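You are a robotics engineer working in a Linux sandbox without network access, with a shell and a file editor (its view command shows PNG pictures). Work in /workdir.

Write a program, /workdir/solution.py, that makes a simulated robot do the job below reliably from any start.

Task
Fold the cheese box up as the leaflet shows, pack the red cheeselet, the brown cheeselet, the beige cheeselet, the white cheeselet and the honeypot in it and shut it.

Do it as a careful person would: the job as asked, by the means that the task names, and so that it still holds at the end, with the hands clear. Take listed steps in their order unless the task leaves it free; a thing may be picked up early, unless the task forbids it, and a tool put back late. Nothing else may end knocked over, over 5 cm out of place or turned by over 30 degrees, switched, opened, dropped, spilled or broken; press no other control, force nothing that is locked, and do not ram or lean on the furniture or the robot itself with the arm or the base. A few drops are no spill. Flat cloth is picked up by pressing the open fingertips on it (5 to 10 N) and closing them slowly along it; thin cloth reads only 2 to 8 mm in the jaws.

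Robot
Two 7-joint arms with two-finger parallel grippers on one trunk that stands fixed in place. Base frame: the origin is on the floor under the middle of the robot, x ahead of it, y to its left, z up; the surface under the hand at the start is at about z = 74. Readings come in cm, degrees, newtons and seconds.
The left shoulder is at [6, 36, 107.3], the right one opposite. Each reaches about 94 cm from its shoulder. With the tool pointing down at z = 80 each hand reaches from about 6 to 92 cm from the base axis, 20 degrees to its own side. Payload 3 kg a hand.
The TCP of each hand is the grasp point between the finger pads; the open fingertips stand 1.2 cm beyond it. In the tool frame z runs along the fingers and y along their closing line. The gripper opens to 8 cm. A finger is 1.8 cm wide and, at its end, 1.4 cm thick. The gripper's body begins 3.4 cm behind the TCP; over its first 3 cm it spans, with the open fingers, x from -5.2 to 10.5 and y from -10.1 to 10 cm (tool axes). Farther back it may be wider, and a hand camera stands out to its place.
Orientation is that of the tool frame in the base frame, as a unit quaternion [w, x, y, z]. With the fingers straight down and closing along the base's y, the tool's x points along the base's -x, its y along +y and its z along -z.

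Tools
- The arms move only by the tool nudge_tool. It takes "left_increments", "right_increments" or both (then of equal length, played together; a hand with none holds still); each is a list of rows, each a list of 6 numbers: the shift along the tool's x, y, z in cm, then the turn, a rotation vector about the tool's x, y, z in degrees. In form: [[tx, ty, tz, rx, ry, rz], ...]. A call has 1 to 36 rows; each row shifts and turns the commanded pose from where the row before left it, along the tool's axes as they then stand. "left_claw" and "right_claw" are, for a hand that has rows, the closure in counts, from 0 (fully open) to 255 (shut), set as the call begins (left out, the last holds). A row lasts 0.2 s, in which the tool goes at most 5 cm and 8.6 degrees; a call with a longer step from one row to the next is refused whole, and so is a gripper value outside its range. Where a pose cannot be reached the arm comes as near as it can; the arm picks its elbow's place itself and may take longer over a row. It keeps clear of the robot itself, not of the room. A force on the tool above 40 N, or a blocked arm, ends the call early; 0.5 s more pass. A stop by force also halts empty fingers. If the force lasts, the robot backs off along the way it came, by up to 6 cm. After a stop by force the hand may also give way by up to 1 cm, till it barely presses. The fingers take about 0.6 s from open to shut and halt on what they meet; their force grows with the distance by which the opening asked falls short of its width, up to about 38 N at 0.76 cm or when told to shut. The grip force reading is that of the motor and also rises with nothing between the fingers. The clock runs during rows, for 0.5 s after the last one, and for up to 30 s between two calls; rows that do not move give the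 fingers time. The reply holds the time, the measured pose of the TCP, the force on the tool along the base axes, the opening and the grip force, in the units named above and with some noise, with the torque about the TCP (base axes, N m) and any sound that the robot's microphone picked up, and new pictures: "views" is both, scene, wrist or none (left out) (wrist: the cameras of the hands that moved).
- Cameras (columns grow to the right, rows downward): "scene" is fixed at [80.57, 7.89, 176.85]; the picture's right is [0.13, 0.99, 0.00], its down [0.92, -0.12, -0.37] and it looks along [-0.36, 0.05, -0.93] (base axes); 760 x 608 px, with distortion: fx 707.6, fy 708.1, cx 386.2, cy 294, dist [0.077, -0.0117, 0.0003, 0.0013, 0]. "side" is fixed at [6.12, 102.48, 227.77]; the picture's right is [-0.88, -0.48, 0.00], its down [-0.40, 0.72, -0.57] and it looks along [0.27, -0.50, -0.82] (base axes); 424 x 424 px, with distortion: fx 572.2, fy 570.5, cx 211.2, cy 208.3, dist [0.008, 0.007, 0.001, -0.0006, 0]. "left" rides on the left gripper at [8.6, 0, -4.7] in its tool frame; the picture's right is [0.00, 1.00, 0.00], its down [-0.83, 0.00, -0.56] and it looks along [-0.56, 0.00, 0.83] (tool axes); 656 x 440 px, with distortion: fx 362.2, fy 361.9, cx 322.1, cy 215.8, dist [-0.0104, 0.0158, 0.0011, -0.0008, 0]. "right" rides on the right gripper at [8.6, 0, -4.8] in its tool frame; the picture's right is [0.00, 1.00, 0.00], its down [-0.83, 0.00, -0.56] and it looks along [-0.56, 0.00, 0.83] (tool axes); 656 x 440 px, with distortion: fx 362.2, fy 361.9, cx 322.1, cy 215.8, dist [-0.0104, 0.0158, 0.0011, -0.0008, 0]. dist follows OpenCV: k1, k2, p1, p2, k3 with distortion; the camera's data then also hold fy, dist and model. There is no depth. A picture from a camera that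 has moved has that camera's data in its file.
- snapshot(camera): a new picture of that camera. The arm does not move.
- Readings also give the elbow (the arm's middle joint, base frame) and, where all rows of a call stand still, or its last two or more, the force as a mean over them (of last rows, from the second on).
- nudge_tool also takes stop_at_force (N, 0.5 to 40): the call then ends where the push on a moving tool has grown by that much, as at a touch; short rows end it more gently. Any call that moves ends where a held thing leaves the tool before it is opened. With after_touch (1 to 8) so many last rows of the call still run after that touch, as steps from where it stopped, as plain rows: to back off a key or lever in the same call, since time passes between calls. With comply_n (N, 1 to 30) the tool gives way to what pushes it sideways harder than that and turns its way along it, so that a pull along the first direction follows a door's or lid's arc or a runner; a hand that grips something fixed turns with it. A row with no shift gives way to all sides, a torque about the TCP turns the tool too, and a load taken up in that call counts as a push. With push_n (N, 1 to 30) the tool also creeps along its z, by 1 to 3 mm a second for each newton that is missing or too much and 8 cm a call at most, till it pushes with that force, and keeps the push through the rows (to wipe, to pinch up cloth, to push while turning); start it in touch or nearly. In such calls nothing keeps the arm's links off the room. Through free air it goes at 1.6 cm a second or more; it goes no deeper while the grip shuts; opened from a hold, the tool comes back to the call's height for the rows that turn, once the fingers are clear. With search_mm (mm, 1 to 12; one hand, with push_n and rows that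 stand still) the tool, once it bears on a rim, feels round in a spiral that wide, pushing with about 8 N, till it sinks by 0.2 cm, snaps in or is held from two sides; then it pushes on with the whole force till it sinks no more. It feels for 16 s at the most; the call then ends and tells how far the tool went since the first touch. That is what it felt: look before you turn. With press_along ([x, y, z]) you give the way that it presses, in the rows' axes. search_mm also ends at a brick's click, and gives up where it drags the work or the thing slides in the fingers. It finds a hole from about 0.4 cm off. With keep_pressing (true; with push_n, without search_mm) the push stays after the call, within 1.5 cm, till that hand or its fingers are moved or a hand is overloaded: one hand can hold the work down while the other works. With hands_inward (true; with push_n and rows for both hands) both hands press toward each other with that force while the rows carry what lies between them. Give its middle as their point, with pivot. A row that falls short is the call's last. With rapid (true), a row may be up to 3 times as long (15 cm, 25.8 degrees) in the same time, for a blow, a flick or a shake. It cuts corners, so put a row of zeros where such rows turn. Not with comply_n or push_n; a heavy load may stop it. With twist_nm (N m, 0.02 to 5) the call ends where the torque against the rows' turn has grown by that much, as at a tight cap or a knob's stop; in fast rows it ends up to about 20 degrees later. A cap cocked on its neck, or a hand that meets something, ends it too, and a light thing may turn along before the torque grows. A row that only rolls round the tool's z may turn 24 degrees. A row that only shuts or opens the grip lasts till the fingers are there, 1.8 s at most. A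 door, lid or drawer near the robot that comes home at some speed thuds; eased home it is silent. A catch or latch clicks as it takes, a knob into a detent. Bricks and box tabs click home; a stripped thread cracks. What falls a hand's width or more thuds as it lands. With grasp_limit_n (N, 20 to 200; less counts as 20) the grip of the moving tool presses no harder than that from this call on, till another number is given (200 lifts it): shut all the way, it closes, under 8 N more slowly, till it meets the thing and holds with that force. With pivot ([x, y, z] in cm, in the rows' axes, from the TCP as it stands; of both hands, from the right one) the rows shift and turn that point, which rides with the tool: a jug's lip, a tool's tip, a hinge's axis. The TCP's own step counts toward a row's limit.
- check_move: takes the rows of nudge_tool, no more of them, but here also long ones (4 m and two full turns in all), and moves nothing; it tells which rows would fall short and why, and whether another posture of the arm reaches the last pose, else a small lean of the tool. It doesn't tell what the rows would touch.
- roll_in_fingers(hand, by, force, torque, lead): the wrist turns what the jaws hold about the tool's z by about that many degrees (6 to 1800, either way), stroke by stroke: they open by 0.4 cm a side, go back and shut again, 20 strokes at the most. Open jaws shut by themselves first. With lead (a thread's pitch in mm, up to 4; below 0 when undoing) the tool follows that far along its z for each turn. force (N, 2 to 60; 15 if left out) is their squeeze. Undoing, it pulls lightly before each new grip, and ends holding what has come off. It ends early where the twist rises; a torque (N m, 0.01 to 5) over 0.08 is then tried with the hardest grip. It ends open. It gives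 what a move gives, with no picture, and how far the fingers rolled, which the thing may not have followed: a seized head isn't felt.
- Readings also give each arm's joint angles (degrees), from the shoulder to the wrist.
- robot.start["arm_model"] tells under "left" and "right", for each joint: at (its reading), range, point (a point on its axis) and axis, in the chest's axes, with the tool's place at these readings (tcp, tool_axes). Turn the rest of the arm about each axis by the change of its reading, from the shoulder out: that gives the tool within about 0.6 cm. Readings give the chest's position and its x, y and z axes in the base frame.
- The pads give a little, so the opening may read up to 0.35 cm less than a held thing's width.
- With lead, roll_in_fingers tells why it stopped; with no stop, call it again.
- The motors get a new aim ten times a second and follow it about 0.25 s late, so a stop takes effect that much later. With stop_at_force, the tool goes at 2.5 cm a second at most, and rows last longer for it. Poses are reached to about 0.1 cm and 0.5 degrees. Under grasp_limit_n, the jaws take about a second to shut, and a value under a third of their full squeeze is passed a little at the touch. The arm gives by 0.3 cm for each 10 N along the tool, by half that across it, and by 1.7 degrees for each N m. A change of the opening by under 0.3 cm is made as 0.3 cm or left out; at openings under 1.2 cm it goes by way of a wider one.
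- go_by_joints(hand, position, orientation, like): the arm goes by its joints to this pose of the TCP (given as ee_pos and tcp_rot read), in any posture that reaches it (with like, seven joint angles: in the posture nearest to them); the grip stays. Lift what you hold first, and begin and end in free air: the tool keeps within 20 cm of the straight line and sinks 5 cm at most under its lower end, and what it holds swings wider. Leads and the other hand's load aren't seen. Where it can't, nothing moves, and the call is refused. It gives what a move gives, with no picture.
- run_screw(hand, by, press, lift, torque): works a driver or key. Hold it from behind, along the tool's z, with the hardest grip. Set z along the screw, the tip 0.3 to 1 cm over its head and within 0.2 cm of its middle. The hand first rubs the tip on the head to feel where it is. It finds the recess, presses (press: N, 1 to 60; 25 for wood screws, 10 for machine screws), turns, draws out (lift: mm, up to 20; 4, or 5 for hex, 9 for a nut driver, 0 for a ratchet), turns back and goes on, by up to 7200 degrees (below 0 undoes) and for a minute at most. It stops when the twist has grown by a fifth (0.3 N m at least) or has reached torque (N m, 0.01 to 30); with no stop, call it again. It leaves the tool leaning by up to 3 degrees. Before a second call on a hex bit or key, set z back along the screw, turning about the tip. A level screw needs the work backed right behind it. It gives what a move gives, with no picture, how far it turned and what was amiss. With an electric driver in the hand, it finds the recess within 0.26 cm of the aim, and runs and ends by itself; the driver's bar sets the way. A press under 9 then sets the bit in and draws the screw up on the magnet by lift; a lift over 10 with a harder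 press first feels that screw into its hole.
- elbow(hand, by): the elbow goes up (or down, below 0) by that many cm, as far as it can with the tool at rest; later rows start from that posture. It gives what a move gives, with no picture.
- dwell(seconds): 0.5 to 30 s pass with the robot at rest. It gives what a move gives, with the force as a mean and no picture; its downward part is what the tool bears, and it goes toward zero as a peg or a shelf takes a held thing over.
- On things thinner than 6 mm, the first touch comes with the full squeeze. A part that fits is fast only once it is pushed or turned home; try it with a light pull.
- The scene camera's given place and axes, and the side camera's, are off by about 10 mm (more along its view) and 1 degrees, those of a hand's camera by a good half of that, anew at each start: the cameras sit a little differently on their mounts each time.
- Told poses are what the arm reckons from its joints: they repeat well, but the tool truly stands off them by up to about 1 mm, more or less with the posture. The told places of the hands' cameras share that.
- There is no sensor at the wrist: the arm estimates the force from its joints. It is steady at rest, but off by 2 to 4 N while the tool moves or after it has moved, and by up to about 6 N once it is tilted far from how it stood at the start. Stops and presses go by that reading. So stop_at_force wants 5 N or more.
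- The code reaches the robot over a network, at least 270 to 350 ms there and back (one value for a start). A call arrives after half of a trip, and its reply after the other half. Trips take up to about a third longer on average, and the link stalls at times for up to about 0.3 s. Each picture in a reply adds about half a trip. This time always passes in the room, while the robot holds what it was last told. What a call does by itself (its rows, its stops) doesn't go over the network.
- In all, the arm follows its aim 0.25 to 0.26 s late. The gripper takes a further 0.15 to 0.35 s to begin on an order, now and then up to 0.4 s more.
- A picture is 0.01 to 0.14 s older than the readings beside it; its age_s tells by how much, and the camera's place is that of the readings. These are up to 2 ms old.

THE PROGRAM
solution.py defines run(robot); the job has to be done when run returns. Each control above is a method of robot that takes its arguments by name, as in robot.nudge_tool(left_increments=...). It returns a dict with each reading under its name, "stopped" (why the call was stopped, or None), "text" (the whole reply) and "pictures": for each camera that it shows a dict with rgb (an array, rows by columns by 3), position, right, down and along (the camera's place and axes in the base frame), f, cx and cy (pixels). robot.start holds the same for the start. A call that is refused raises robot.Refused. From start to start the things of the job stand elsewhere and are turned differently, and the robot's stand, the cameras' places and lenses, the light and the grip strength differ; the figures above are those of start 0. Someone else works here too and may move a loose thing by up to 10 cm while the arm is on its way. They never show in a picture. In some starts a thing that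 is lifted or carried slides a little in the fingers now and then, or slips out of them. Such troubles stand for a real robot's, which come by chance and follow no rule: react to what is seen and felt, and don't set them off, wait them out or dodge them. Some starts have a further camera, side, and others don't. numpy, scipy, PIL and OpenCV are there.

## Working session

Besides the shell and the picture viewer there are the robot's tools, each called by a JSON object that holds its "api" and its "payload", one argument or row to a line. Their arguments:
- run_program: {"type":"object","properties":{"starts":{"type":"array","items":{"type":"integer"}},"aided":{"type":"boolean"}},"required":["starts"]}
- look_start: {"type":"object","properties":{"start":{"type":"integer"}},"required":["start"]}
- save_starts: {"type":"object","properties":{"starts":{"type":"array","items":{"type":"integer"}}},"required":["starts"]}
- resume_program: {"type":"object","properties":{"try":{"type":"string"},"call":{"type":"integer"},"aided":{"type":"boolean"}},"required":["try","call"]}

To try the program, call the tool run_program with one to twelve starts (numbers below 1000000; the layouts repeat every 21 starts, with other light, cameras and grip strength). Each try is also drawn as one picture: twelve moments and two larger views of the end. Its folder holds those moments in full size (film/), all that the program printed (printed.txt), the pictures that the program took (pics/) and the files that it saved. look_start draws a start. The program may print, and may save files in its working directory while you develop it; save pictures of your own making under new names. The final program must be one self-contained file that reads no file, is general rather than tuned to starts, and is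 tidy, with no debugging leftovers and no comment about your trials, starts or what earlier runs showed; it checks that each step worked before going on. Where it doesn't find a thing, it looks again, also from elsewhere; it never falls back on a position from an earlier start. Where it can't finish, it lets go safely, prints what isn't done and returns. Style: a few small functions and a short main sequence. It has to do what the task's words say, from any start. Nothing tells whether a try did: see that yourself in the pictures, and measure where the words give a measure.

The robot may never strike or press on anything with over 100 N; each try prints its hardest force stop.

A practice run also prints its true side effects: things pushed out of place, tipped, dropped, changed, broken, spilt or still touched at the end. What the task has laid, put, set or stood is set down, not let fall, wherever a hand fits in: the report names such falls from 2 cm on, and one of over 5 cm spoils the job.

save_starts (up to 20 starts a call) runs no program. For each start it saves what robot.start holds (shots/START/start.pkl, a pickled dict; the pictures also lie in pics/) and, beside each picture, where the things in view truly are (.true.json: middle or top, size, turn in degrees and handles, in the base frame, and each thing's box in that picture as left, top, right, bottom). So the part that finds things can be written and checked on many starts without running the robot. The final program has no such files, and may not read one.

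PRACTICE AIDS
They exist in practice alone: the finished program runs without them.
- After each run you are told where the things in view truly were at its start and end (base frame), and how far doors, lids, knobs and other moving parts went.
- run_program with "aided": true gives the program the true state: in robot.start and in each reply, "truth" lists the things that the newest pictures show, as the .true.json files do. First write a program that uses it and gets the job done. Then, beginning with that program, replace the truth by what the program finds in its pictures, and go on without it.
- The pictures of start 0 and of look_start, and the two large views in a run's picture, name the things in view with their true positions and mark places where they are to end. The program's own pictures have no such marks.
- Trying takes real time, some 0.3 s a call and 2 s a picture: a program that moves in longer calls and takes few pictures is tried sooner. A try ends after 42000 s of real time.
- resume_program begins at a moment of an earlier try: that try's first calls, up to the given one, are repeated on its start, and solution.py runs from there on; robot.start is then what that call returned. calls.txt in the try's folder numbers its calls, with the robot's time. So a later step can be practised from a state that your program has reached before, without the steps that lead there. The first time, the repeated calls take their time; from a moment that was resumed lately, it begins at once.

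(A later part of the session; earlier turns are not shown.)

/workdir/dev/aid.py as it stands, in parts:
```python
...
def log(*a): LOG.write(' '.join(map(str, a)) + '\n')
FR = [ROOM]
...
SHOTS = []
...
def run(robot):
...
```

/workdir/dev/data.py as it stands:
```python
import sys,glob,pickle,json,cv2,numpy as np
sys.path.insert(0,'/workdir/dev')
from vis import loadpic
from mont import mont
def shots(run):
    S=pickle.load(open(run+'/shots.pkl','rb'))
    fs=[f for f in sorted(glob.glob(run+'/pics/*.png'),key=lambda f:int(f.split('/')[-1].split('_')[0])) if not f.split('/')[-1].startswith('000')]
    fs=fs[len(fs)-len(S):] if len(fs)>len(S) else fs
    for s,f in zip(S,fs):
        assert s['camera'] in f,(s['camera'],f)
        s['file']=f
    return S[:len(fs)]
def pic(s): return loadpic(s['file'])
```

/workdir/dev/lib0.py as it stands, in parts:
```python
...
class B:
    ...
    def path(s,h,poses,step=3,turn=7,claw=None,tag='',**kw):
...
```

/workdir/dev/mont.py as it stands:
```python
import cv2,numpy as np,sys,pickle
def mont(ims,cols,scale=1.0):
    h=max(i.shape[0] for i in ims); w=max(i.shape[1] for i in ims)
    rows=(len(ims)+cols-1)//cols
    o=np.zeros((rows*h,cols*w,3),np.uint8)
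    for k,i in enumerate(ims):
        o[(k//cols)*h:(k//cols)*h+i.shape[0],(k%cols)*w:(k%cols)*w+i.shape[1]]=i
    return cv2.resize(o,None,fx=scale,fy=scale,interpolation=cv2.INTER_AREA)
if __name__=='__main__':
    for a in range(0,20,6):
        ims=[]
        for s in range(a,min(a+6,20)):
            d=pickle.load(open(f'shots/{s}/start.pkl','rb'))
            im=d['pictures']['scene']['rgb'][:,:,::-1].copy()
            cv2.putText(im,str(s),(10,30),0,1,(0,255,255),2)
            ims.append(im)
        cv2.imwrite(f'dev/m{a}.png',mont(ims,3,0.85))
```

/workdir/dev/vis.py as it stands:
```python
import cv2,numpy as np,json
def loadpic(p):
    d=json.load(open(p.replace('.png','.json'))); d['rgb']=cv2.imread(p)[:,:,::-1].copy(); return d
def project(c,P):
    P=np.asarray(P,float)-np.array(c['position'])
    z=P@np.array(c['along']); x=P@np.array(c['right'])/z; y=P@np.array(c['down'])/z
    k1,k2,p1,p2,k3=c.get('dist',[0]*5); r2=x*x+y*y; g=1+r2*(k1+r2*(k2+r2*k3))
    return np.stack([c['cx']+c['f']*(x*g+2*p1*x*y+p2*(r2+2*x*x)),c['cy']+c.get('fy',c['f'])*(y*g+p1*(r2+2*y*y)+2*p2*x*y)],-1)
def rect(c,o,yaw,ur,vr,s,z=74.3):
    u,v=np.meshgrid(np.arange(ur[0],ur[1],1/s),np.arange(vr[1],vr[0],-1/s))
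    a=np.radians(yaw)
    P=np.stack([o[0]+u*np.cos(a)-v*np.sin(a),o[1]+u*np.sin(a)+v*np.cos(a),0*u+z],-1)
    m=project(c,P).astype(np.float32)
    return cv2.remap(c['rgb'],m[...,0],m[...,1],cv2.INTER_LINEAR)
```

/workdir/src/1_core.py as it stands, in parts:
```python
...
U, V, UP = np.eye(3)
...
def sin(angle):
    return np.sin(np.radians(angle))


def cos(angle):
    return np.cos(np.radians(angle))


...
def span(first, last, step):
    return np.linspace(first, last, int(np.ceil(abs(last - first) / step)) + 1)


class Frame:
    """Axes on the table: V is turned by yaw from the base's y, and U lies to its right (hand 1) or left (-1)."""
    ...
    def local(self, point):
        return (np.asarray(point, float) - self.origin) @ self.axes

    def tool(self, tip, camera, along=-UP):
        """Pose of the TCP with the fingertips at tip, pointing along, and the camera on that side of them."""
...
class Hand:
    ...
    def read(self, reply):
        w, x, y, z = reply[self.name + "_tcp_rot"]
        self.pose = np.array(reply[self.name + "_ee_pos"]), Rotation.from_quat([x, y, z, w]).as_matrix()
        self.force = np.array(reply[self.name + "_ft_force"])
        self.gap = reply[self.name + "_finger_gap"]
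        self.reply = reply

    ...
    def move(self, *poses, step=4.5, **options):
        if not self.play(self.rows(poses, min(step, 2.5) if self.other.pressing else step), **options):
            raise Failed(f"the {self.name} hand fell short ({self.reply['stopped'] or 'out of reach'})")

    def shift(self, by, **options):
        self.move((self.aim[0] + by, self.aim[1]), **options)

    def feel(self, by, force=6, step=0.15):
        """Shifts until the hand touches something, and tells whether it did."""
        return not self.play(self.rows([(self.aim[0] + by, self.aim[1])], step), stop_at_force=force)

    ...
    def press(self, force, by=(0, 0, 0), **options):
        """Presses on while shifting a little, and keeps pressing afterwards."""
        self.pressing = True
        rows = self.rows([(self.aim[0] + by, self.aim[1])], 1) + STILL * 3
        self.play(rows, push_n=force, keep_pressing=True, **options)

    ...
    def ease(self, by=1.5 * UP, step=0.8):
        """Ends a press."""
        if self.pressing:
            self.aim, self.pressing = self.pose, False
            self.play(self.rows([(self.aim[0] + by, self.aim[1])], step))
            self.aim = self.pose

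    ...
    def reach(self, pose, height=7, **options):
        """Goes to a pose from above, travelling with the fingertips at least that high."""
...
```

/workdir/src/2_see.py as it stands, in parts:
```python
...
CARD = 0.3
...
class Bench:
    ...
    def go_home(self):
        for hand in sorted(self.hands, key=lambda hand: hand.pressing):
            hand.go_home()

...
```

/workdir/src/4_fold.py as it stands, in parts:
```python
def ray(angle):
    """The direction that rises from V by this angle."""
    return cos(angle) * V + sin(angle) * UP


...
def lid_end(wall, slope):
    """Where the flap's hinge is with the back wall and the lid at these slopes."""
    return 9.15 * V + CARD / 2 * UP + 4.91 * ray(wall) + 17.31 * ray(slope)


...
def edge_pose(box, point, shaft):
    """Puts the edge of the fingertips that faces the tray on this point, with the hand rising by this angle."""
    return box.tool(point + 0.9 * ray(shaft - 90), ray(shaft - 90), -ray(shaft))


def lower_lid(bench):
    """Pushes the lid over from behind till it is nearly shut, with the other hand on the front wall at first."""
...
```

View /workdir/runs/076_start0/film.png

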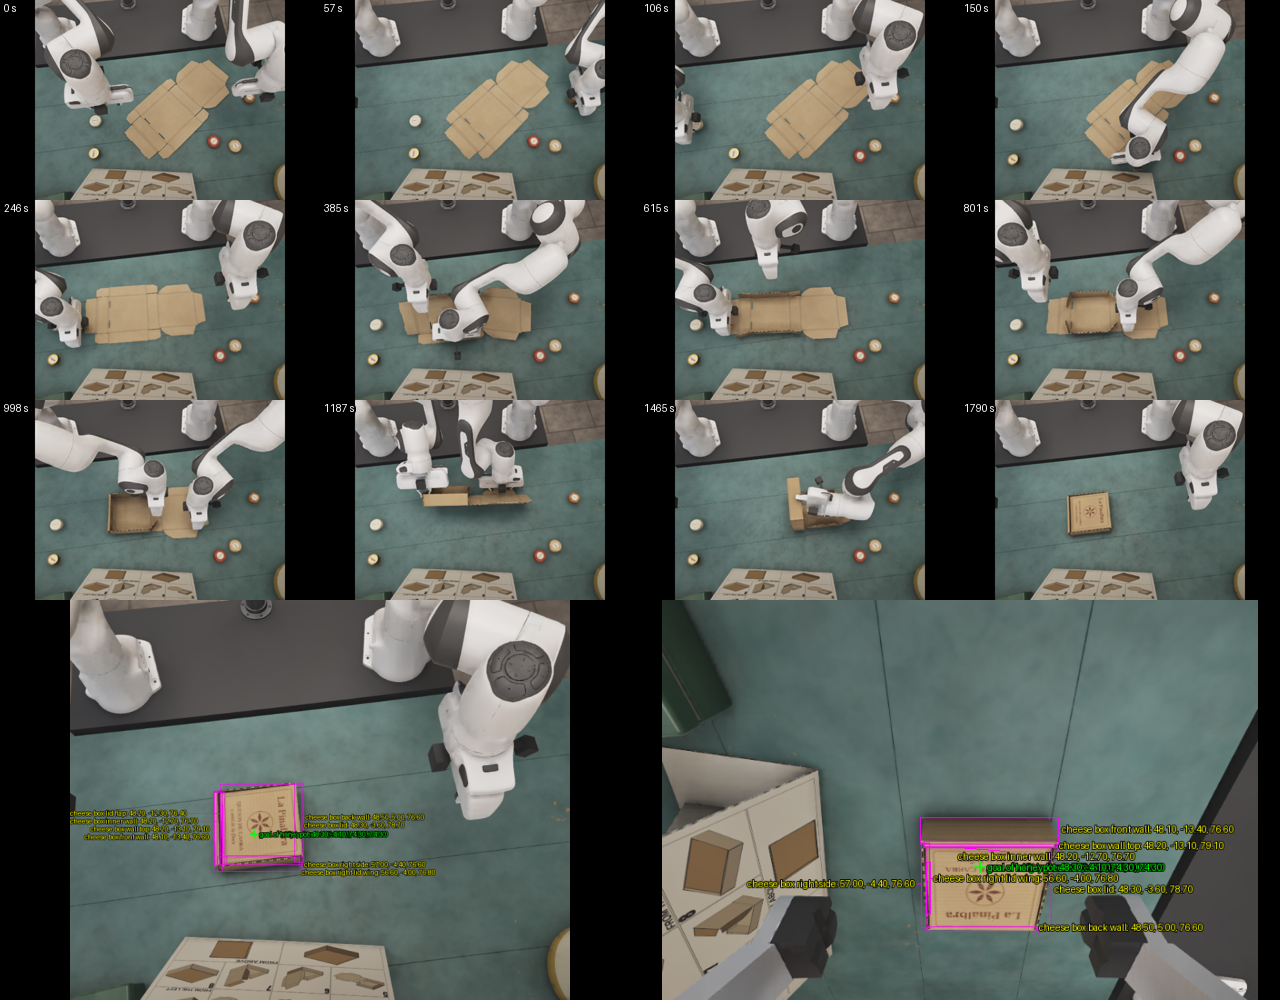

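```bash
cd /workdir; dev/l 076_start3 626 634 120; echo; dev/l 076_start3 759 787 105; echo; dev/l 076_start4 738 766 105; echo; dev/l 076_start17 750 790 105 | tail -32; grep -h "RES look" runs/076_start{0,5,17,19}/log.txt | grep FL= | cut -c1-120
```

```text
#627 t1446 L 2 [-6.67 -36.3 4.53] err [-0.05 0.06 0.03] r0.2 F [1. -1.3 0.2] g8.00/0 oF [-2. 0.5 2.] 
#628 t1449 L 8 [-6.63 -36.31 0.93] err [-0.01 0.05 -0.07] r0.2 F [0.1 -0.2 1.4] g8.00/0 oF [-2.1 0.9 2.1] 
#629 t1451 L 1 [-6.63 -36.33 0.94] err [-0.02 0.03 -0.06] r0.2 F [0.1 -0.1 1.5] g5.02/19 oF [-2.2 1. 2.1] 
#630 t1453 L 5 [-6.67 -36.31 7.5] err [-0.05 0.05 0.] r0.2 F [1.1 -0.4 -0.5] g4.54/0 oF [-3.1 -0.1 2.3] STOP stopped in 
#631 t1455 L 1 [-6.65 -36.3 7.5] err [0.01 0.01 0.] r0.1 F [1. -0.4 -0.5] g6.05/0 oF [-3.2 0. 2.2] 
#632 t1457 L 6 [-6.71 -35.99 12.48] err [-0.03 -0.04 -0.01] r0.1 F [0.6 -0.4 0.1] g6.05/0 oF [-2.5 0.9 1.8] 
#633 t1458 L 3 [-6.7 -35.95 24.03] err [-0.03 -0. 0.03] r0.2 F [0.5 -1. -0.7] g6.05/0 oF [-2. -0.7 1.9] 
#634 t1460 L 3 [0.61 -29.01 29.99] err [-0.07 -0.1 -0.01] r0.4 F [-0.2 -0.8 0.8] g8.00/0 oF [-2.5 -0.5 0.9] 

#759 t1684 R 8 [-0.04 32.37 24.66] err [-0.04 -0.06 -0.06] r0.2 F [-3. 2.2 0.8] g4.99/0 oF [0.9 -0.8 0.] 
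#760 t1685 R 4 [-0.04 32.5 11.04] err [-0.03 0.07 0.02] r0.4 F [-1.8 0.2 3.4] g4.99/0 oF [0.1 -0.4 0.3] 
#761 t1687 R 5 [-0.04 27.02 8.48] err [-0.03 0.02 -0.01] r0.4 F [-3. 2.3 1.3] g4.99/0 oF [-0.1 -0.5 0.3] 
#762 t1690 L 7 [0.01 -7.98 9.16] err [0.01 0.08 -0.07] r0.2 F [1.7 -1.2 1.1] g5.98/0 oF [-1.9 0.4 1.] 
#763 t1691 L 1 [0.03 -8.04 7.11] err [0.03 0.02 0.09] r0.5 F [-0.2 -0.9 1.6] g5.98/0 oF [-1.4 0.4 0.2] 
#764 t1694 L 14 [0.03 -8.01 5.77] err [0.03 0.05 0.75] r0.4 F [0.7 -1.7 1.1] g5.98/0 oF [-1.1 0.4 0.5] TO
#765 t1696 L 4 [-0. -7.86 5.27] err [-0.03 0.15 -0.5] r0.1 F [1. 2.8 8.] g5.98/0 oF [-1.3 0.4 0.4] 
#766 t1704 R 36 [-0.26 0.14 15.53] err [-0.26 0.1 -0.06] r0.4 F [-1.7 2. 1.6] g4.99/0 oF [0.8 3.4 11.9] 
#767 t1705 L 3 [0.01 -8.02 5.61] err [0.01 -0.16 -0.66] r0.3 F [0.1 0. 0.1] g5.98/0 oF [-1.4 1.3 2.1] 
#768 t1707 L 3 [-0.09 -17.9 7.81] err [-0.1 0.11 0.2] r0.3 F [0.3 0.3 -0.3] g5.98/0 oF [-1. 1.4 1.2] 
#769 t1710 R 14 [-0.24 1.79 7.3] err [-0.23 0.1 -0.12] r0.4 F [-4.1 -0.1 5.] g4.99/0 oF [-0.1 -0. -0.6] 
#770 t1713 L 11 [-0.03 -17.82 14.59] err [-0.04 0.09 0.14] r0.6 F [0.2 -0.6 0.7] g4.99/0 oF [-1.9 -0. 4.4
#771 t1720 L 28 [-0.01 -6.77 9.97] err [-0.01 0.14 -0.08] r0.6 F [0.1 0.3 1.7] g4.99/0 oF [-2.3 -0.5 5.] 
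#772 t1722 R 5 [-0.2 5.8 8.81] err [-0.2 0.11 -0.11] r0.3 F [-1. -0.6 0.6] g4.99/0 oF [-0.5 -0.1 2.2] 
#773 t1724 R 6 [-0.16 11.97 3.07] err [-0.15 0.08 -0.07] r0.5 F [-2.7 0.6 -0.4] g4.99/0 oF [-0.9 0.1 1.3]
#774 t1726 R 5 [-0.2 10.26 3.] err [-0.2 0.07 -0.14] r0.4 F [-2.2 0.7 2.] g4.99/0 oF [-0.8 0.1 1.3] 
#775 t1732 L 26 [0.02 -5.58 6.85] err [0.01 0.14 0.11] r0.6 F [0.9 -0. 3.7] g4.96/0 oF [-2. 1. 2.] 
#776 t1734 L 7 [-0.01 -7.38 6.8] err [-0.01 0.13 0.06] r0.6 F [0.4 0.5 1.9] g4.99/0 oF [-2.2 -0.4 1.3] 
#777 t1735 R 1 [-0.2 13.27 3.01] err [-0.19 0.08 -0.13] r0.5 F [-2.7 0.2 1.5] g4.99/0 oF [0. -0.2 1.6] 
#778 t1736 R 1 [-0.25 13.31 6.83] err [-0.24 0.12 -0.19] r0.5 F [-2.8 -1.7 2.7] g4.99/0 oF [0.7 -1.7 1.] 
#779 t1738 R 2 [-0.71 21.28 6.95] err [-0.11 0.12 -0.07] r0.5 F [-1.6 0.8 1.1] g4.99/0 oF [0.4 -1.9 0.4] 
#780 t1739 R 4 [-0.66 21.25 23.88] err [-0.06 0.08 -0.14] r0.5 F [-1.4 -1.2 1.2] g4.99/0 oF [0.7 -1.1 0.2
#781 t1741 R 4 [-4.08 37.05 30.01] err [0.04 0.09 0.01] r0.4 F [-1.1 -0.3 -0.5] g8.00/0 oF [0.8 -1.8 0.2]
#783 t1744 L 14 [-0.05 -7.44 5.8] err [-0.05 0.08 3.06] r0.6 F [0.8 -0.4 1.9] g4.99/0 oF [-2.4 1. 3.3] TO
#784 t1746 L 6 [0.03 -7.48 7.29] err [0.07 -0.04 -0.01] r0.0 F [0.1 0.2 0.4] g4.99/0 oF [-2.4 1.1 3.2] 
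#785 t1748 L 4 [0.02 -7.55 24.02] err [0.07 -0.12 -0.05] r0.2 F [-0.1 0.1 -0.8] g4.99/0 oF [-2.7 -0.1 1.6
#786 t1751 L 12 [0.85 -28.95 29.82] err [0.06 -0.11 -0.18] r0.4 F [1.3 0.8 0.6] g8.00/0 oF [-3.3 -0.5 1.2

#738 t1633 R 8 [0.06 32.44 24.69] err [0.05 0.01 -0.04] r0.5 F [3.7 1.5 3.] g5.00/0 oF [2.1 0.8 -1.3] 
#739 t1635 R 4 [0.07 32.59 10.98] err [0.07 0.15 -0.04] r0.3 F [3.7 1.2 2.3] g5.00/0 oF [0.5 -0.2 -1.5] 
#740 t1636 R 5 [-0.01 27.15 8.46] err [-0.01 0.15 -0.02] r0.4 F [2.7 0.9 3.1] g5.00/0 oF [1.1 -0.9 -1.8] 
#741 t1639 L 7 [-0.02 -8.03 9.21] err [-0.02 0.03 -0.01] r0.3 F [1.3 -0.8 -1.8] g5.99/0 oF [3.7 1.7 2.1] 
#742 t1640 L 1 [0.05 -8.04 7.07] err [0.05 0.02 0.05] r0.4 F [0.7 -0.6 -3.1] g5.99/0 oF [2.8 2.1 3.3] 
#743 t1643 L 14 [0.07 -7.98 5.78] err [0.07 0.07 0.76] r0.5 F [0.8 -0.4 -1.1] g5.99/0 oF [2.4 1.7 3.4] TO
#744 t1645 L 4 [0.07 -7.94 5.74] err [-0. 0.04 -0.04] r0.2 F [-0.8 0.1 11.4] g5.97/0 oF [2.6 2. 3.6] 
#745 t1653 R 36 [-0.03 0.16 15.35] err [-0.03 0.11 -0.24] r0.3 F [0.9 1.6 3.] g5.00/0 oF [-1.1 0.3 11.8] 
#746 t1654 L 3 [0.08 -8. 6.19] err [0.01 -0.06 -0.55] r0.3 F [1.3 0.9 -3.4] g5.99/0 oF [1.3 1.3 2.8] 
#747 t1656 L 3 [0.03 -17.98 8.29] err [-0.05 0.02 0.1] r0.3 F [-0.3 0.4 -3.1] g5.99/0 oF [2.4 2.3 1.4] 
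#748 t1659 R 14 [-0.03 1.9 7.21] err [-0.03 0.2 -0.21] r0.2 F [1.3 0.7 2.2] g5.00/0 oF [-0.8 0.2 -3.1] 
#749 t1662 L 11 [0.03 -17.95 14.53] err [0.03 -0.05 0.08] r0.2 F [2.2 1. -1.6] g5.00/0 oF [1.1 2. 2.5] 
#750 t1669 L 28 [0.01 -6.86 10.01] err [0.01 0.04 -0.04] r0.3 F [0.8 -0.7 -1.1] g5.00/0 oF [1.8 1.6 2.5] 
#751 t1670 R 5 [-0.01 5.89 8.7] err [-0.01 0.2 -0.22] r0.2 F [2.7 0.4 2.] g5.00/0 oF [0.7 -1.3 -1.] 
#752 t1673 R 6 [0.01 12.11 2.95] err [0.01 0.22 -0.19] r0.4 F [0.7 0.1 -0.2] g5.00/0 oF [0.5 -1.3 -0.9] 
#753 t1674 R 5 [0. 10.46 2.9] err [-0. 0.26 -0.24] r0.6 F [1.5 2.2 -0.5] g5.00/0 oF [1.4 -0.9 -1.5] 
#754 t1680 L 26 [0.05 -5.63 7.28] err [0.05 0.07 0.53] r0.6 F [-2.8 -4.5 14.3] g5.10/2 oF [1.1 2.5 -0.4] 
#755 t1683 L 7 [0.11 -7.14 7.3] err [0.1 0.35 0.55] r1.0 F [2.4 5. 12.5] g5.21/4 oF [1.1 0.7 -0.2] 
#756 t1684 R 1 [-0.04 13.48 2.94] err [-0.04 0.28 -0.2] r0.6 F [0.9 0.6 0.] g5.00/0 oF [3.3 3.7 12.5] 
#757 t1685 R 1 [-0. 13.5 6.71] err [-0. 0.3 -0.31] r0.6 F [1.1 2.2 -0.4] g5.00/0 oF [3.4 4.3 12.5] 
#758 t1686 R 2 [-0.32 21.41 6.91] err [-0.06 0.22 -0.11] r0.5 F [0.4 0.9 -0.9] g5.00/0 oF [3.7 3.7 12.8] 
#759 t1688 R 4 [-0.37 21.35 23.96] err [-0.11 0.16 -0.06] r0.7 F [1.6 0.5 -0.9] g5.00/0 oF [2.7 4.2 11.] 
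#760 t1690 R 4 [-1.92 35.6 29.96] err [-0.02 0.04 -0.04] r0.4 F [0.4 1. -0.8] g7.99/0 oF [1.4 2.7 12.1] 
#762 t1693 L 14 [0.11 -6.99 7.26] err [0.1 0.49 4.51] r1.4 F [-0. -1.8 1.9] g5.02/0 oF [1.2 1.3 -0.4] TOU
#763 t1695 L 6 [0.13 -7.07 8.68] err [0.01 -0.07 -0.08] r0.2 F [-0.8 -1.2 -3.] g5.00/0 oF [0.4 1.5 0.2] 
#764 t1697 L 4 [0.16 -6.99 24.] err [0.04 0.01 -0.08] r0.4 F [1.2 -0.1 -3.] g5.00/0 oF [1.7 -0.9 -0.3] 
#765 t1700 L 12 [0.32 -30.32 30.07] err [0.02 0.09 0.07] r0.4 F [1.4 0.2 -1.7] g7.99/0 oF [1.6 1.7 -0.8] 

#753 t1681 R 1 [-0.13 -0.01 1.26] err [-0.13 -0.01 0.06] r0.5 F [-1.3 0.9 -1.1] g4.97/0 oF [-0.2 -1.1 0.5
#754 t1682 R 4 [-0.14 0. 4.01] err [-0.14 0. -0.19] r0.5 F [0. 2.4 -2.] g4.97/0 oF [0.1 -1.2 0.6] 
#755 t1684 R 5 [-0.28 0. 23.79] err [-0.28 0.01 -0.21] r0.5 F [1.5 0.9 -0.7] g4.97/0 oF [1.5 -0.7 0.4] 
#757 t1688 R 9 [0.12 36.34 29.87] err [-0.04 -0.03 -0.13] r0.4 F [-0.1 -0.4 -0.7] g7.97/0 oF [2.5 -0.5 0.
#761 t1693 R 8 [0.01 32.45 24.67] err [0.01 0.02 -0.06] r0.3 F [0.1 -0.1 0.5] g4.97/0 oF [2.9 0.7 0.4] 
#762 t1694 R 4 [-0.02 32.43 11.02] err [-0.01 -0. -0.] r0.2 F [-0.1 -0.4 0.1] g4.97/0 oF [2.3 -0.9 -0.4] 
#763 t1696 R 5 [-0.02 27.02 8.43] err [-0.02 0.02 -0.06] r0.3 F [0.8 1.3 -0.1] g4.97/0 oF [3.6 -0.8 -0.1]
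#764 t1698 L 7 [-0.17 -8.03 9.08] err [-0.17 0.03 -0.14] r0.1 F [4.1 -0.9 2.8] g6.01/0 oF [1.4 1.4 -0.8] 
#765 t1699 L 1 [0.03 -8.18 7.08] err [0.03 -0.11 0.06] r0.1 F [3. 0.5 2.6] g6.01/0 oF [1.1 1. -0.1] 
#766 t1703 L 14 [0.03 -8.1 5.75] err [0.03 -0.03 0.74] r0.1 F [2.5 -0.5 4.1] g5.99/0 oF [1.6 0.9 0.] TOUC
#767 t1704 L 4 [0.03 -8.08 5.73] err [0. 0.01 -0.03] r0.2 F [0.6 -1. 13.9] g5.99/0 oF [1.5 0.9 0.1] 
#768 t1712 R 36 [0.08 0.1 15.55] err [0.09 0.06 -0.05] r0.5 F [0.4 1. 0.8] g4.97/0 oF [-0. -0.5 12.2] 
#769 t1714 L 3 [0.05 -8.08 6.33] err [0.02 0.01 -0.39] r0.2 F [1.5 -0.5 0.] g6.01/0 oF [0.9 0.1 1.2] 
#770 t1715 L 3 [0.05 -18.07 8.3] err [-0. 0.01 -0.04] r0.1 F [0.3 2. 1.8] g6.01/0 oF [-0.2 0.7 0.9] 
#771 t1719 R 14 [0.06 1.84 7.39] err [0.06 0.16 -0.04] r0.4 F [0.7 1.1 2.1] g4.98/1 oF [1.8 0.6 0.8] 
#772 t1722 L 11 [-0. -17.82 14.43] err [-0. 0.08 -0.03] r0.2 F [2.3 -0.2 0.5] g5.00/0 oF [-0.5 0.3 1.3] 
#773 t1728 L 28 [-0.02 -6.81 9.94] err [-0.02 0.08 -0.12] r0.3 F [1.7 -0.9 2.2] g5.00/0 oF [0.3 -0.2 1.] 
#774 t1730 R 5 [-0.01 5.74 8.84] err [-0.01 0.06 -0.09] r0.4 F [0.7 -0. -0.5] g4.97/0 oF [1.4 -1.4 2.7] 
#775 t1732 R 6 [-0.03 11.96 3.06] err [-0.02 0.08 -0.08] r0.3 F [0.2 1.4 0.3] g4.97/0 oF [0.1 1.1 1.2] 
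#776 t1734 R 5 [0.03 10.32 2.99] err [0.04 0.14 -0.15] r0.3 F [0.2 1.8 -0.4] g4.97/0 oF [0.4 1.3 0.9] 
#777 t1740 L 26 [0.02 -5.68 6.75] err [0.02 0.02 -0.] r0.2 F [1.1 -3.3 2.5] g5.05/2 oF [0.3 4.3 -0.4] 
#778 t1742 L 7 [0.03 -7.42 6.7] err [0.03 0.08 -0.05] r0.5 F [-0.1 0.9 1.6] g5.01/0 oF [0.2 2.1 -0.3] 
#779 t1744 R 1 [-0.02 13.35 3.03] err [-0.02 0.17 -0.11] r0.3 F [0.5 0.7 -0.2] g4.97/0 oF [0.2 -0.2 1.1] 
#780 t1745 R 1 [-0.04 13.36 6.81] err [-0.04 0.17 -0.21] r0.4 F [-0.7 0.4 -1.9] g4.97/0 oF [1.8 -0.7 1.4]
#781 t1747 R 2 [0.11 21.28 6.89] err [-0.03 0.1 -0.13] r0.3 F [-1.7 0.2 0.4] g4.97/0 oF [2. 0.4 1.4] 
#782 t1749 R 4 [0.18 21.23 23.94] err [0.04 0.05 -0.08] r0.3 F [1.3 2.6 -1.8] g4.97/0 oF [-0.2 0.4 1.] 
#783 t1750 R 4 [0.23 36.47 29.86] err [0.09 0.05 -0.14] r0.4 F [-0.1 -0.6 0.] g7.97/0 oF [1.5 0.1 1.] 
#785 t1756 L 14 [0.08 -7.44 3.74] err [0.08 0.06 0.99] r0.5 F [2.4 -0.3 3.6] g5.00/0 oF [-0.6 0.9 0.] TOU
#786 t1758 L 6 [0.01 -7.44 5.19] err [-0.07 0. -0.05] r0.1 F [2.1 -1. -1.8] g5.00/0 oF [-0.7 1. 0.4] 
#787 t1759 L 1 [0.02 -7.36 7.03] err [-0.06 0.08 -0.05] r0.1 F [1.3 -0.2 0.1] g5.00/0 oF [-1.3 0.5 0.6] 
#788 t1761 L 4 [0.02 -7.32 24.01] err [-0.06 0.12 -0.07] r0.1 F [3.3 1. -0.6] g5.00/0 oF [-0.3 0.4 -0.8] 
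#789 t1764 L 11 [-1.17 -29.43 29.98] err [-0.12 0.14 -0.02] r0.4 F [2.4 0.9 0.8] g7.99/0 oF [-0.2 0.2 -0.
RES look #655 t1517 [48.1 -3.6 -1.7] err [-0.1  0.1  0.3]  FL=47 
RES look #787 t1788 [48.2 -4.3 -1. ] err [-0.1  0.   0. ]  BA=88 LI=95 FL=85 e++=89 
RES look #656 t1440 [ 52.9   2.5 176.3] err [-0.1 -0.2  0.3]  FL=47 
RES look #785 t1706 [ 52.8   2.6 176.1] err [-0.2 -0.1  0.1]  TO=91 IN=88 BA=88 LI~87 FL=85 e-+=89 e++=89 
RES look #794 t1722 [ 52.8   2.6 176.2] err [-0.2 -0.1  0.2]  BA=88 LI~90 FL=85 
RES look #803 t1737 [ 52.8   2.5 176.2] err [-0.2 -0.2  0.2]  BA=88 LI~90 FL=85 
RES look #812 t1753 [ 52.9   2.6 176.2] err [-0.1 -0.1  0.2]  BA=88 LI~90 FL=85 
RES look #632 t1448 [ 52.5   3.4 179. ] err [ 0.1 -0.2 -0. ]  FL=47 
RES look #792 t1765 [ 52.5   3.5 178.8] err [-0.  -0.1 -0.2]  BA=88 LI=95 FL=85 e++=89 
RES look #613 t1467 [54.4 -4.6  5. ] err [-0.2  0.1 -0. ]  FL=47 
RES look #798 t1846 [54.4 -5.3  4.8] err [-0.2 -0.3 -0.2]  BA~88 LI=95 FL=85 
```

```bash
cd /workdir; cat > dev/pp <<'E'
#!/usr/bin/env python3
# dev/pp cols scale run n [n...] [run n...]: the pictures of these calls (n-1 and n for a look)
import sys; sys.path.insert(0,'/workdir/dev')
from data import *
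ims=[]
for a in sys.argv[3:]:
    if 'start' in a: run=glob.glob('/workdir/runs/'+a)[0]; S=shots(run); continue
    for s in S:
        if s['n']==int(a.rstrip('x')) or (s['n']==int(a.rstrip('x'))-1 and a[-1]!='x'):
            im=cv2.imread(s['file']); cv2.putText(im,'%s %d'%(run.split('/')[-1],s['n']),(5,20),0,0.6,(0,255,255),2); ims.append(im)
cv2.imwrite('/workdir/dev/v.png',mont(ims,int(sys.argv[1]),float(sys.argv[2])))
E
chmod +x dev/pp; dev/pp 4 0.72 076_start3 758 789 076_start4 737 768 076_start17 760 792; ls runs/076_start3/film
```

```text
00_0s.png
01_57s.png
02_95s.png
03_156s.png
04_265s.png
05_432s.png
06_604s.png
07_832s.png
08_1031s.png
09_1275s.png
10_1488s.png
11_1831s.png
```

View /workdir/dev/v.png

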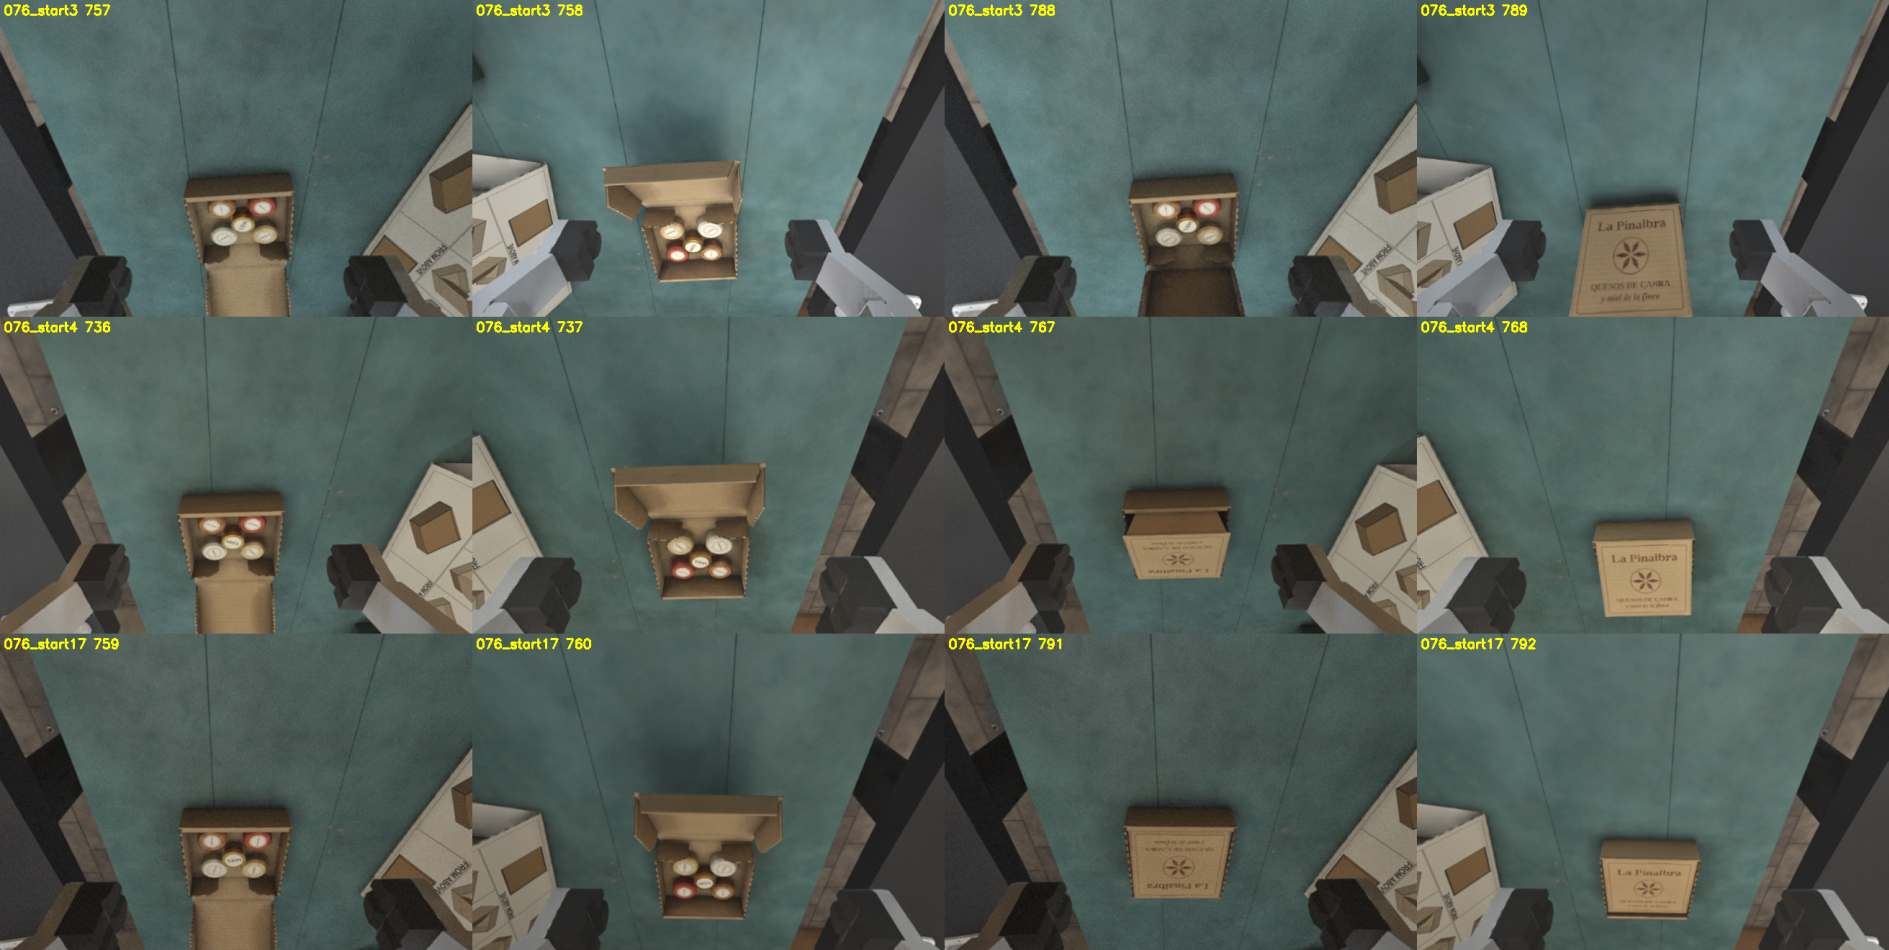

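```bash
cd /workdir; cat >> dev/aid.py <<'E'
def TL(bench, tag, cam=None):
    r = bench.robot.r.snapshot(camera=cam or bench.front.name); bench.robot.n += 1
    T = {t['name'][11:]: t for t in r['truth']}; b = T.get('', {})
    SHOTS.append(dict(n=bench.robot.n, tag='TR', camera=cam or bench.front.name, truth=r['truth'])); pickle.dump(SHOTS, open('shots.pkl', 'wb'))
    g = lambda k: '%s%.0f' % (k[:2] + k.split()[-1][:2], T[k]['now']) if k in T else ''
    fr = Frame(*b['centre'][:2], b['yaw'], bench.box.hand) if b else FR[0]
    wall = ''
    if 'lid' in T:
        c = fr.local(T['lid']['centre']); w = np.arange(0, 100, 0.5); s = w + T['lid']['now']
        wall = 'W%.0f' % w[np.argmin(np.hypot(9.15 + 4.91 * cos(w) + 8.65 * cos(s) - c[1], 0.15 + 4.91 * sin(w) + 8.65 * sin(s) - c[2]))]
    log('RES T', bench.robot.n, tag, 'box', FR[0].local(b['centre'])[:2].round(1) if b else '', b.get('tilt') or '', wall, *[g(k) for k in ('lid', 'lid flap', 'left lid wing', 'right lid wing', 'left back ear', 'right back ear', 'inner wall')],
        'rF', (bench.rear.force @ fr.axes).round(0), 'fF', (bench.front.force @ fr.axes).round(0))
E
cat > dev/x.py <<'E'
def fold_tray(bench): pass
def fold_lid(bench): pass
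def fill(bench): pass
def shut(bench):
    box, front, rear = bench.box, bench.front, bench.rear
    wall, start = box.angle["back"], box.angle["back"] + box.angle["lid"]
    def at(slope):
        end = lid_end(np.interp(slope, [start, max(100, start + 15)], [min(wall, slope), 90]), slope)
        return edge_pose(box, end - 2.5 * ray(slope) + CARD / 2 * ray(slope - 90), np.clip(slope - 4, 25, 50))
    position, axes = at(start - 5)
    TL(bench, 'start', 'scene')
    rear.reach((position - 6 * axes[:, 2], axes), 24, gap=5)
    rear.move((position, axes), step=1.5)
    front.reach(box.tool(-8.8 * V + 6.5 * UP + 0.9 * ray(35), -V, ray(-55)), 9, gap=6)
    front.feel(-2 * UP)
    front.press(12, press_along=(-UP @ front.aim[1]).tolist())
    a = start - 5
    for b in (50, 65, 80, 95, 110, 132):
        rear.move(*[at(slope) for slope in span(a, b, 3)]); a = b
        TL(bench, b, 'scene')
    front.ease(UP, 0.5)
    front.shift(box.axes @ (-10 * V + 2 * UP))
    TL(bench, 'off')
    rear.move(edge_pose(box, V + 8 * UP, 50), step=0.6)
    TL(bench, 'down')
E
dev/build truth 076_start3 758 dev/x.py
```

```text
(no output)
```

{"api": "resume_program", "payload": {
  "try": "076_start3",
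  "call": 758,
  "aided": true
}}

```text
start 3: the program ran to its end; ended at 1721 s after 25 calls; force stops 0; side effects: pw box lid is still touched; picture: runs/077_start3/film.png
truly, at the start (base frame, cm): cheese box middle [58.7, 12.5, 74.1], turned 175.0 degrees; red cheeselet middle [39.2, 18.2, 75.2], turned -5.0 degrees; cheese box inside top [58.7, 12.3, 74.3], turned 175.0 degrees; brown cheeselet middle [65.8, 58.7, 75.2], turned 49.0 degrees; beige cheeselet middle [58.4, 37.9, 75.2], turned 162.0 degrees; white cheeselet middle [39.2, -28.0, 75.2], turned 84.0 degrees; honeypot middle [41.9, 2.6, 75.5], turned -119.0 degrees; cheese box left back ear middle [68.7, -0.1, 74.1], turned to 0.0 degrees (shut 90.0, open 0.0); cheese box left lid wing middle [66.7, -11.4, 74.1], turned to 0.0 degrees (shut 90.0, open 0.0); cheese box back wall middle [57.7, 0.9, 74.1], turned to -0.0 degrees (shut 90.0, open 0.0); cheese box lid middle [56.7, -10.2, 74.1], turned to 0.0 degrees (shut 90.0, open 0.0); cheese box left side middle [69.8, 11.5, 74.1], turned to 0.0 degrees (shut 90.0, open 0.0); box leaflet middle [91.8, 4.4, 87.3], turned -100.0 degrees; cheese box lid flap middle [55.7, -20.8, 74.1], turned to 0.0 degrees (shut 90.0, open 0.0); cheese box right back ear middle [46.6, 2.0, 74.1], turned to 0.0 degrees (shut 90.0, open 0.0); cheese box right lid wing middle [46.6, -9.6, 74.1], turned to 0.0 degrees (shut 90.0, open 0.0)
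truly, at the end (base frame, cm): cheese box middle [53.2, 4.6, 74.1], turned -176.0 degrees; red cheeselet middle [56.8, 8.5, 75.5], turned -49.0 degrees; cheese box inside top [53.2, 4.4, 74.3], turned -176.0 degrees; brown cheeselet middle [49.5, 8.0, 75.5], turned 96.0 degrees; beige cheeselet middle [57.8, 0.8, 75.5], turned -148.0 degrees; white cheeselet middle [49.8, 0.2, 75.5], turned 42.0 degrees; honeypot middle [53.4, 4.6, 75.8], turned -113.0 degrees; cheese box lid middle [53.3, 3.9, 81.2], turned to 74.9 degrees (shut 90.0, open 0.0); cheese box back wall middle [53.9, -4.5, 76.6], turned to 90.7 degrees (shut 90.0, open 0.0); cheese box lid flap middle [52.5, 13.9, 82.3], turned to 46.7 degrees (shut 90.0, open 0.0); cheese box left lid wing middle [61.3, 5.3, 79.4], turned to 91.8 degrees (shut 90.0, open 0.0); cheese box right lid wing middle [45.0, 4.1, 79.4], turned to 89.2 degrees (shut 90.0, open 0.0); cheese box left back ear middle [59.8, -3.4, 76.6], turned to 95.8 degrees (shut 90.0, open 0.0); cheese box right back ear middle [48.0, -4.4, 76.6], turned to 95.6 degrees (shut 90.0, open 0.0); cheese box wall top middle [52.5, 13.4, 79.1], turned to 85.3 degrees (shut 90.0, open 0.0); cheese box left side middle [61.9, 5.3, 76.6], turned to 88.9 degrees (shut 90.0, open 0.0)
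truly, parts that move: cheese box left back ear turns from 90 (shut) to 0 (open) degrees: 0 at the start, -23.4 to 165.2 on the way, 95.8 at the end; cheese box left lid wing turns from 90 (shut) to 0 (open) degrees: 0 at the start, -0.6 to 156.4 on the way, 91.8 at the end; cheese box back wall turns from 90 (shut) to 0 (open) degrees: -0 at the start, -2.5 to 90.7 on the way, 90.7 at the end; cheese box lid turns from 90 (shut) to 0 (open) degrees: 0 at the start, -2.6 to 75.1 on the way, 74.9 at the end; cheese box left side turns from 90 (shut) to 0 (open) degrees: 0 at the start, 0 to 146 on the way, 88.9 at the end; cheese box lid flap turns from 90 (shut) to 0 (open) degrees: 0 at the start, 0 to 62.1 on the way, 46.7 at the end; cheese box right back ear turns from 90 (shut) to 0 (open) degrees: 0 at the start, -30.7 to 164.5 on the way, 95.6 at the end; cheese box right lid wing turns from 90 (shut) to 0 (open) degrees: 0 at the start, -0.3 to 152 on the way, 89.2 at the end
The box is folded, packed and shut.
```

```bash
cd /workdir; dev/r 077; dev/l 077 759 790 110
```

```text
== 077_start3
T 759 start box [0.2 -0.1] W90 lili-1 lifl47 lewi92 riwi89 inwa94 rF [-1. -1. 2.] fF [1. 1. 1.]
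T 768 50 box [0.2 -0.2] W96 lili0 lifl47 lewi92 riwi89 inwa94 rF [-2. 0. -0.] fF [-1. -1. 12.]
T 770 65 box [0.2 -0.2] W99 lili2 lifl47 lewi92 riwi89 inwa94 rF [-1. -2. 2.] fF [-1. -1. 12.]
T 772 80 box [0.2 -0.2] W100 lili4 lifl47 lewi92 riwi89 inwa94 rF [-4. -1. -1.] fF [-1. -1. 12.]
T 774 95 box [0.2 -0.2] W100 lili6 lifl47 lewi92 riwi89 inwa94 rF [-2. -2. 2.] fF [-1. -1. 12.]
T 776 110 box [0.2 -0.3] W100 lili18 lifl47 lewi92 riwi89 inwa94 rF [-3. -1. 3.] fF [-1. -1. 12.]
T 778 132 box [0.2 -0.3] W98 lili40 lifl47 lewi92 riwi89 inwa94 rF [-2. -0. 2.] fF [-1. -1. 12.]
T 781 off box [0.1 -0.4] W98 lili40 lifl47 lewi92 riwi89 inwa94 rF [-2. -0. 2.] fF [-0. -0. 1.]
T 783 down box [0.1 -0.4] W92 lili75 lifl47 lewi92 riwi89 leea96 riea96 rF [1. -3. 5.] fF [-0. -0. 1.]
PRINT The box is folded, packed and shut.
END call 783
#760 t1684 R 8 [0. 32.4 24.67] err [0. -0.03 -0.05] r0.1 F [-2.7 0.9 -0.1] g4.99/0 oF [0.3 0. 0.7] 
#761 t1686 R 4 [0.01 32.52 11.03] err [0.02 0.08 0.01] r0.3 F [-0.8 -1. 2.3] g4.99/0 oF [-0.6 -0.6 0.5] 
#762 t1688 R 5 [0.02 27.05 8.49] err [0.02 0.05 0.] r0.3 F [-1.7 2. 2.] g4.99/0 oF [-0.5 -0.5 0.3] 
#763 t1690 L 7 [-0.14 -8.11 9.15] err [-0.13 -0.05 -0.08] r0.4 F [-0.7 -1.5 0.2] g5.98/0 oF [-0.4 -0.1 1.1] 
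#764 t1691 L 1 [0.09 -7.99 7.07] err [0.08 0.08 0.05] r0.4 F [0.7 0.4 0.3] g5.98/0 oF [0.4 1. 1.3] 
#765 t1694 L 14 [0.09 -7.89 5.58] err [0.09 0.18 0.56] r0.3 F [-0.1 -0.9 1.8] g5.98/0 oF [-0.4 0.5 1.1] TOUCH1
#766 t1696 L 4 [0.1 -7.87 5.52] err [0.02 0.01 -0.06] r0.4 F [-1.3 0.2 11.9] g6.02/1 oF [-0.5 0.5 0.9] 
#767 t1699 R 9 [-0. 22.82 14.43] err [-0. 0.1 0.] r0.4 F [-1.1 2.2 -0.2] g4.99/0 oF [1.3 4.1 10.7] 
#769 t1701 R 6 [-0.02 18.74 17.19] err [-0.02 0.11 -0.02] r0.2 F [-2. 0.4 2.1] g4.99/0 oF [0.8 3.9 11.7] 
#771 t1704 R 6 [-0.1 14.01 18.81] err [-0.1 0.04 -0.02] r0.3 F [-2.8 3.5 -0.7] g4.99/0 oF [-0.5 4.6 12.4] 
#773 t1707 R 6 [-0.08 9.11 19.24] err [-0.07 0.06 0.01] r0.2 F [-2.8 1.3 1.7] g4.99/0 oF [-0.5 4.5 12.] 
#775 t1709 R 6 [-0.06 4.99 18.42] err [-0.06 0.08 -0.03] r0.2 F [-1.9 2.5 3.3] g4.99/0 oF [-0.3 3.8 11.5] 
#777 t1712 R 9 [-0.11 0.14 15.54] err [-0.11 0.1 -0.05] r0.2 F [-1.3 1.8 2.5] g4.99/0 oF [0.4 3.2 12.6] 
#779 t1714 L 3 [0.13 -7.98 5.84] err [0.02 -0.11 -0.68] r0.5 F [0.1 -0.2 -0.3] g5.98/0 oF [-1.4 1.4 2.6] 
#780 t1716 L 3 [0.03 -17.96 7.93] err [-0.1 0.03 0.09] r0.1 F [-0.2 0.4 1.4] g5.98/0 oF [-0.5 1. 3.6] 
#782 t1720 R 14 [-0.11 1.83 7.29] err [-0.11 0.14 -0.13] r0.1 F [-2.5 -2.2 5.4] g4.99/0 oF [-0.3 -0.5 1.] 
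```

```bash
cd /workdir; python3 - <<'E'
s=open('dev/aid.py').read()
a=s.index("    wall = ''\n"); b=s.index("    log('RES T', bench.robot.n")
s=s[:a]+"    wall = 'flapmid%s' % fr.local(T['lid flap']['centre'])[1:].round(1) if 'lid flap' in T else ''\n"+s[b:]
s=s.replace("for k in ('lid', 'lid flap', 'left lid wing', 'right lid wing', 'left back ear', 'right back ear', 'inner wall')","for k in ('back wall', 'lid', 'lid flap')")
open('dev/aid.py','w').write(s)
E
cat > dev/x.py <<'E'
def fold_tray(bench): pass
def fold_lid(bench): pass
def fill(bench): pass
def shut(bench):
    lower_lid(bench)
    box, front, rear = bench.box, bench.front, bench.rear
    pads = lambda point: box.tool(point + 2.5 * ray(20), -U, -ray(110))
    def on_flap(slope, flap, along=2.5):
        return lid_end(90, slope) + along * ray(slope + flap) + CARD / 2 * ray(slope + flap - 90)
    start = on_flap(161, 51, 2.3)
    front.move(pads(start - 11 * V + 4 * UP), gap=5)
    front.move(pads(start + 2 * UP), pads(start - 0.4 * UP), step=0.5)
    TL(bench, 'placed')
    rear.shift(box.axes @ (4 * V + 1.5 * UP), step=1)
    TL(bench, 'released')
    rear.move(edge_pose(box, 12 * V + 10 * UP, 80), edge_pose(box, 11 * V + 3.3 * UP, 80))
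    TL(bench, 'behind')
    rear.move(edge_pose(box, 9.3 * V + 3.3 * UP, 80), step=0.4)
    TL(bench, 'backed')
    for slope, flap in ((162, 70), (162, 85), (162, 98), (166, 98), (169, 95)):
        front.move(pads(on_flap(slope, flap) + 0.2 * V), step=0.18)
        TL(bench, (slope, flap))
    front.shift(box.axes @ (-1.8 * V), step=0.3)
    TL(bench, 'out')
    rear.shift(box.axes @ (3 * V))
    TL(bench, 'free')
    rear.go_home()
    front.feel(-4 * UP, force=10, step=0.3)
    TL(bench, 'down')
    front.shift(1.5 * UP, step=0.3)
    bench.go_home(); TL(bench, 'end')
E
dev/build truth 076_start3 758 dev/x.py
```

```text
(no output)
```

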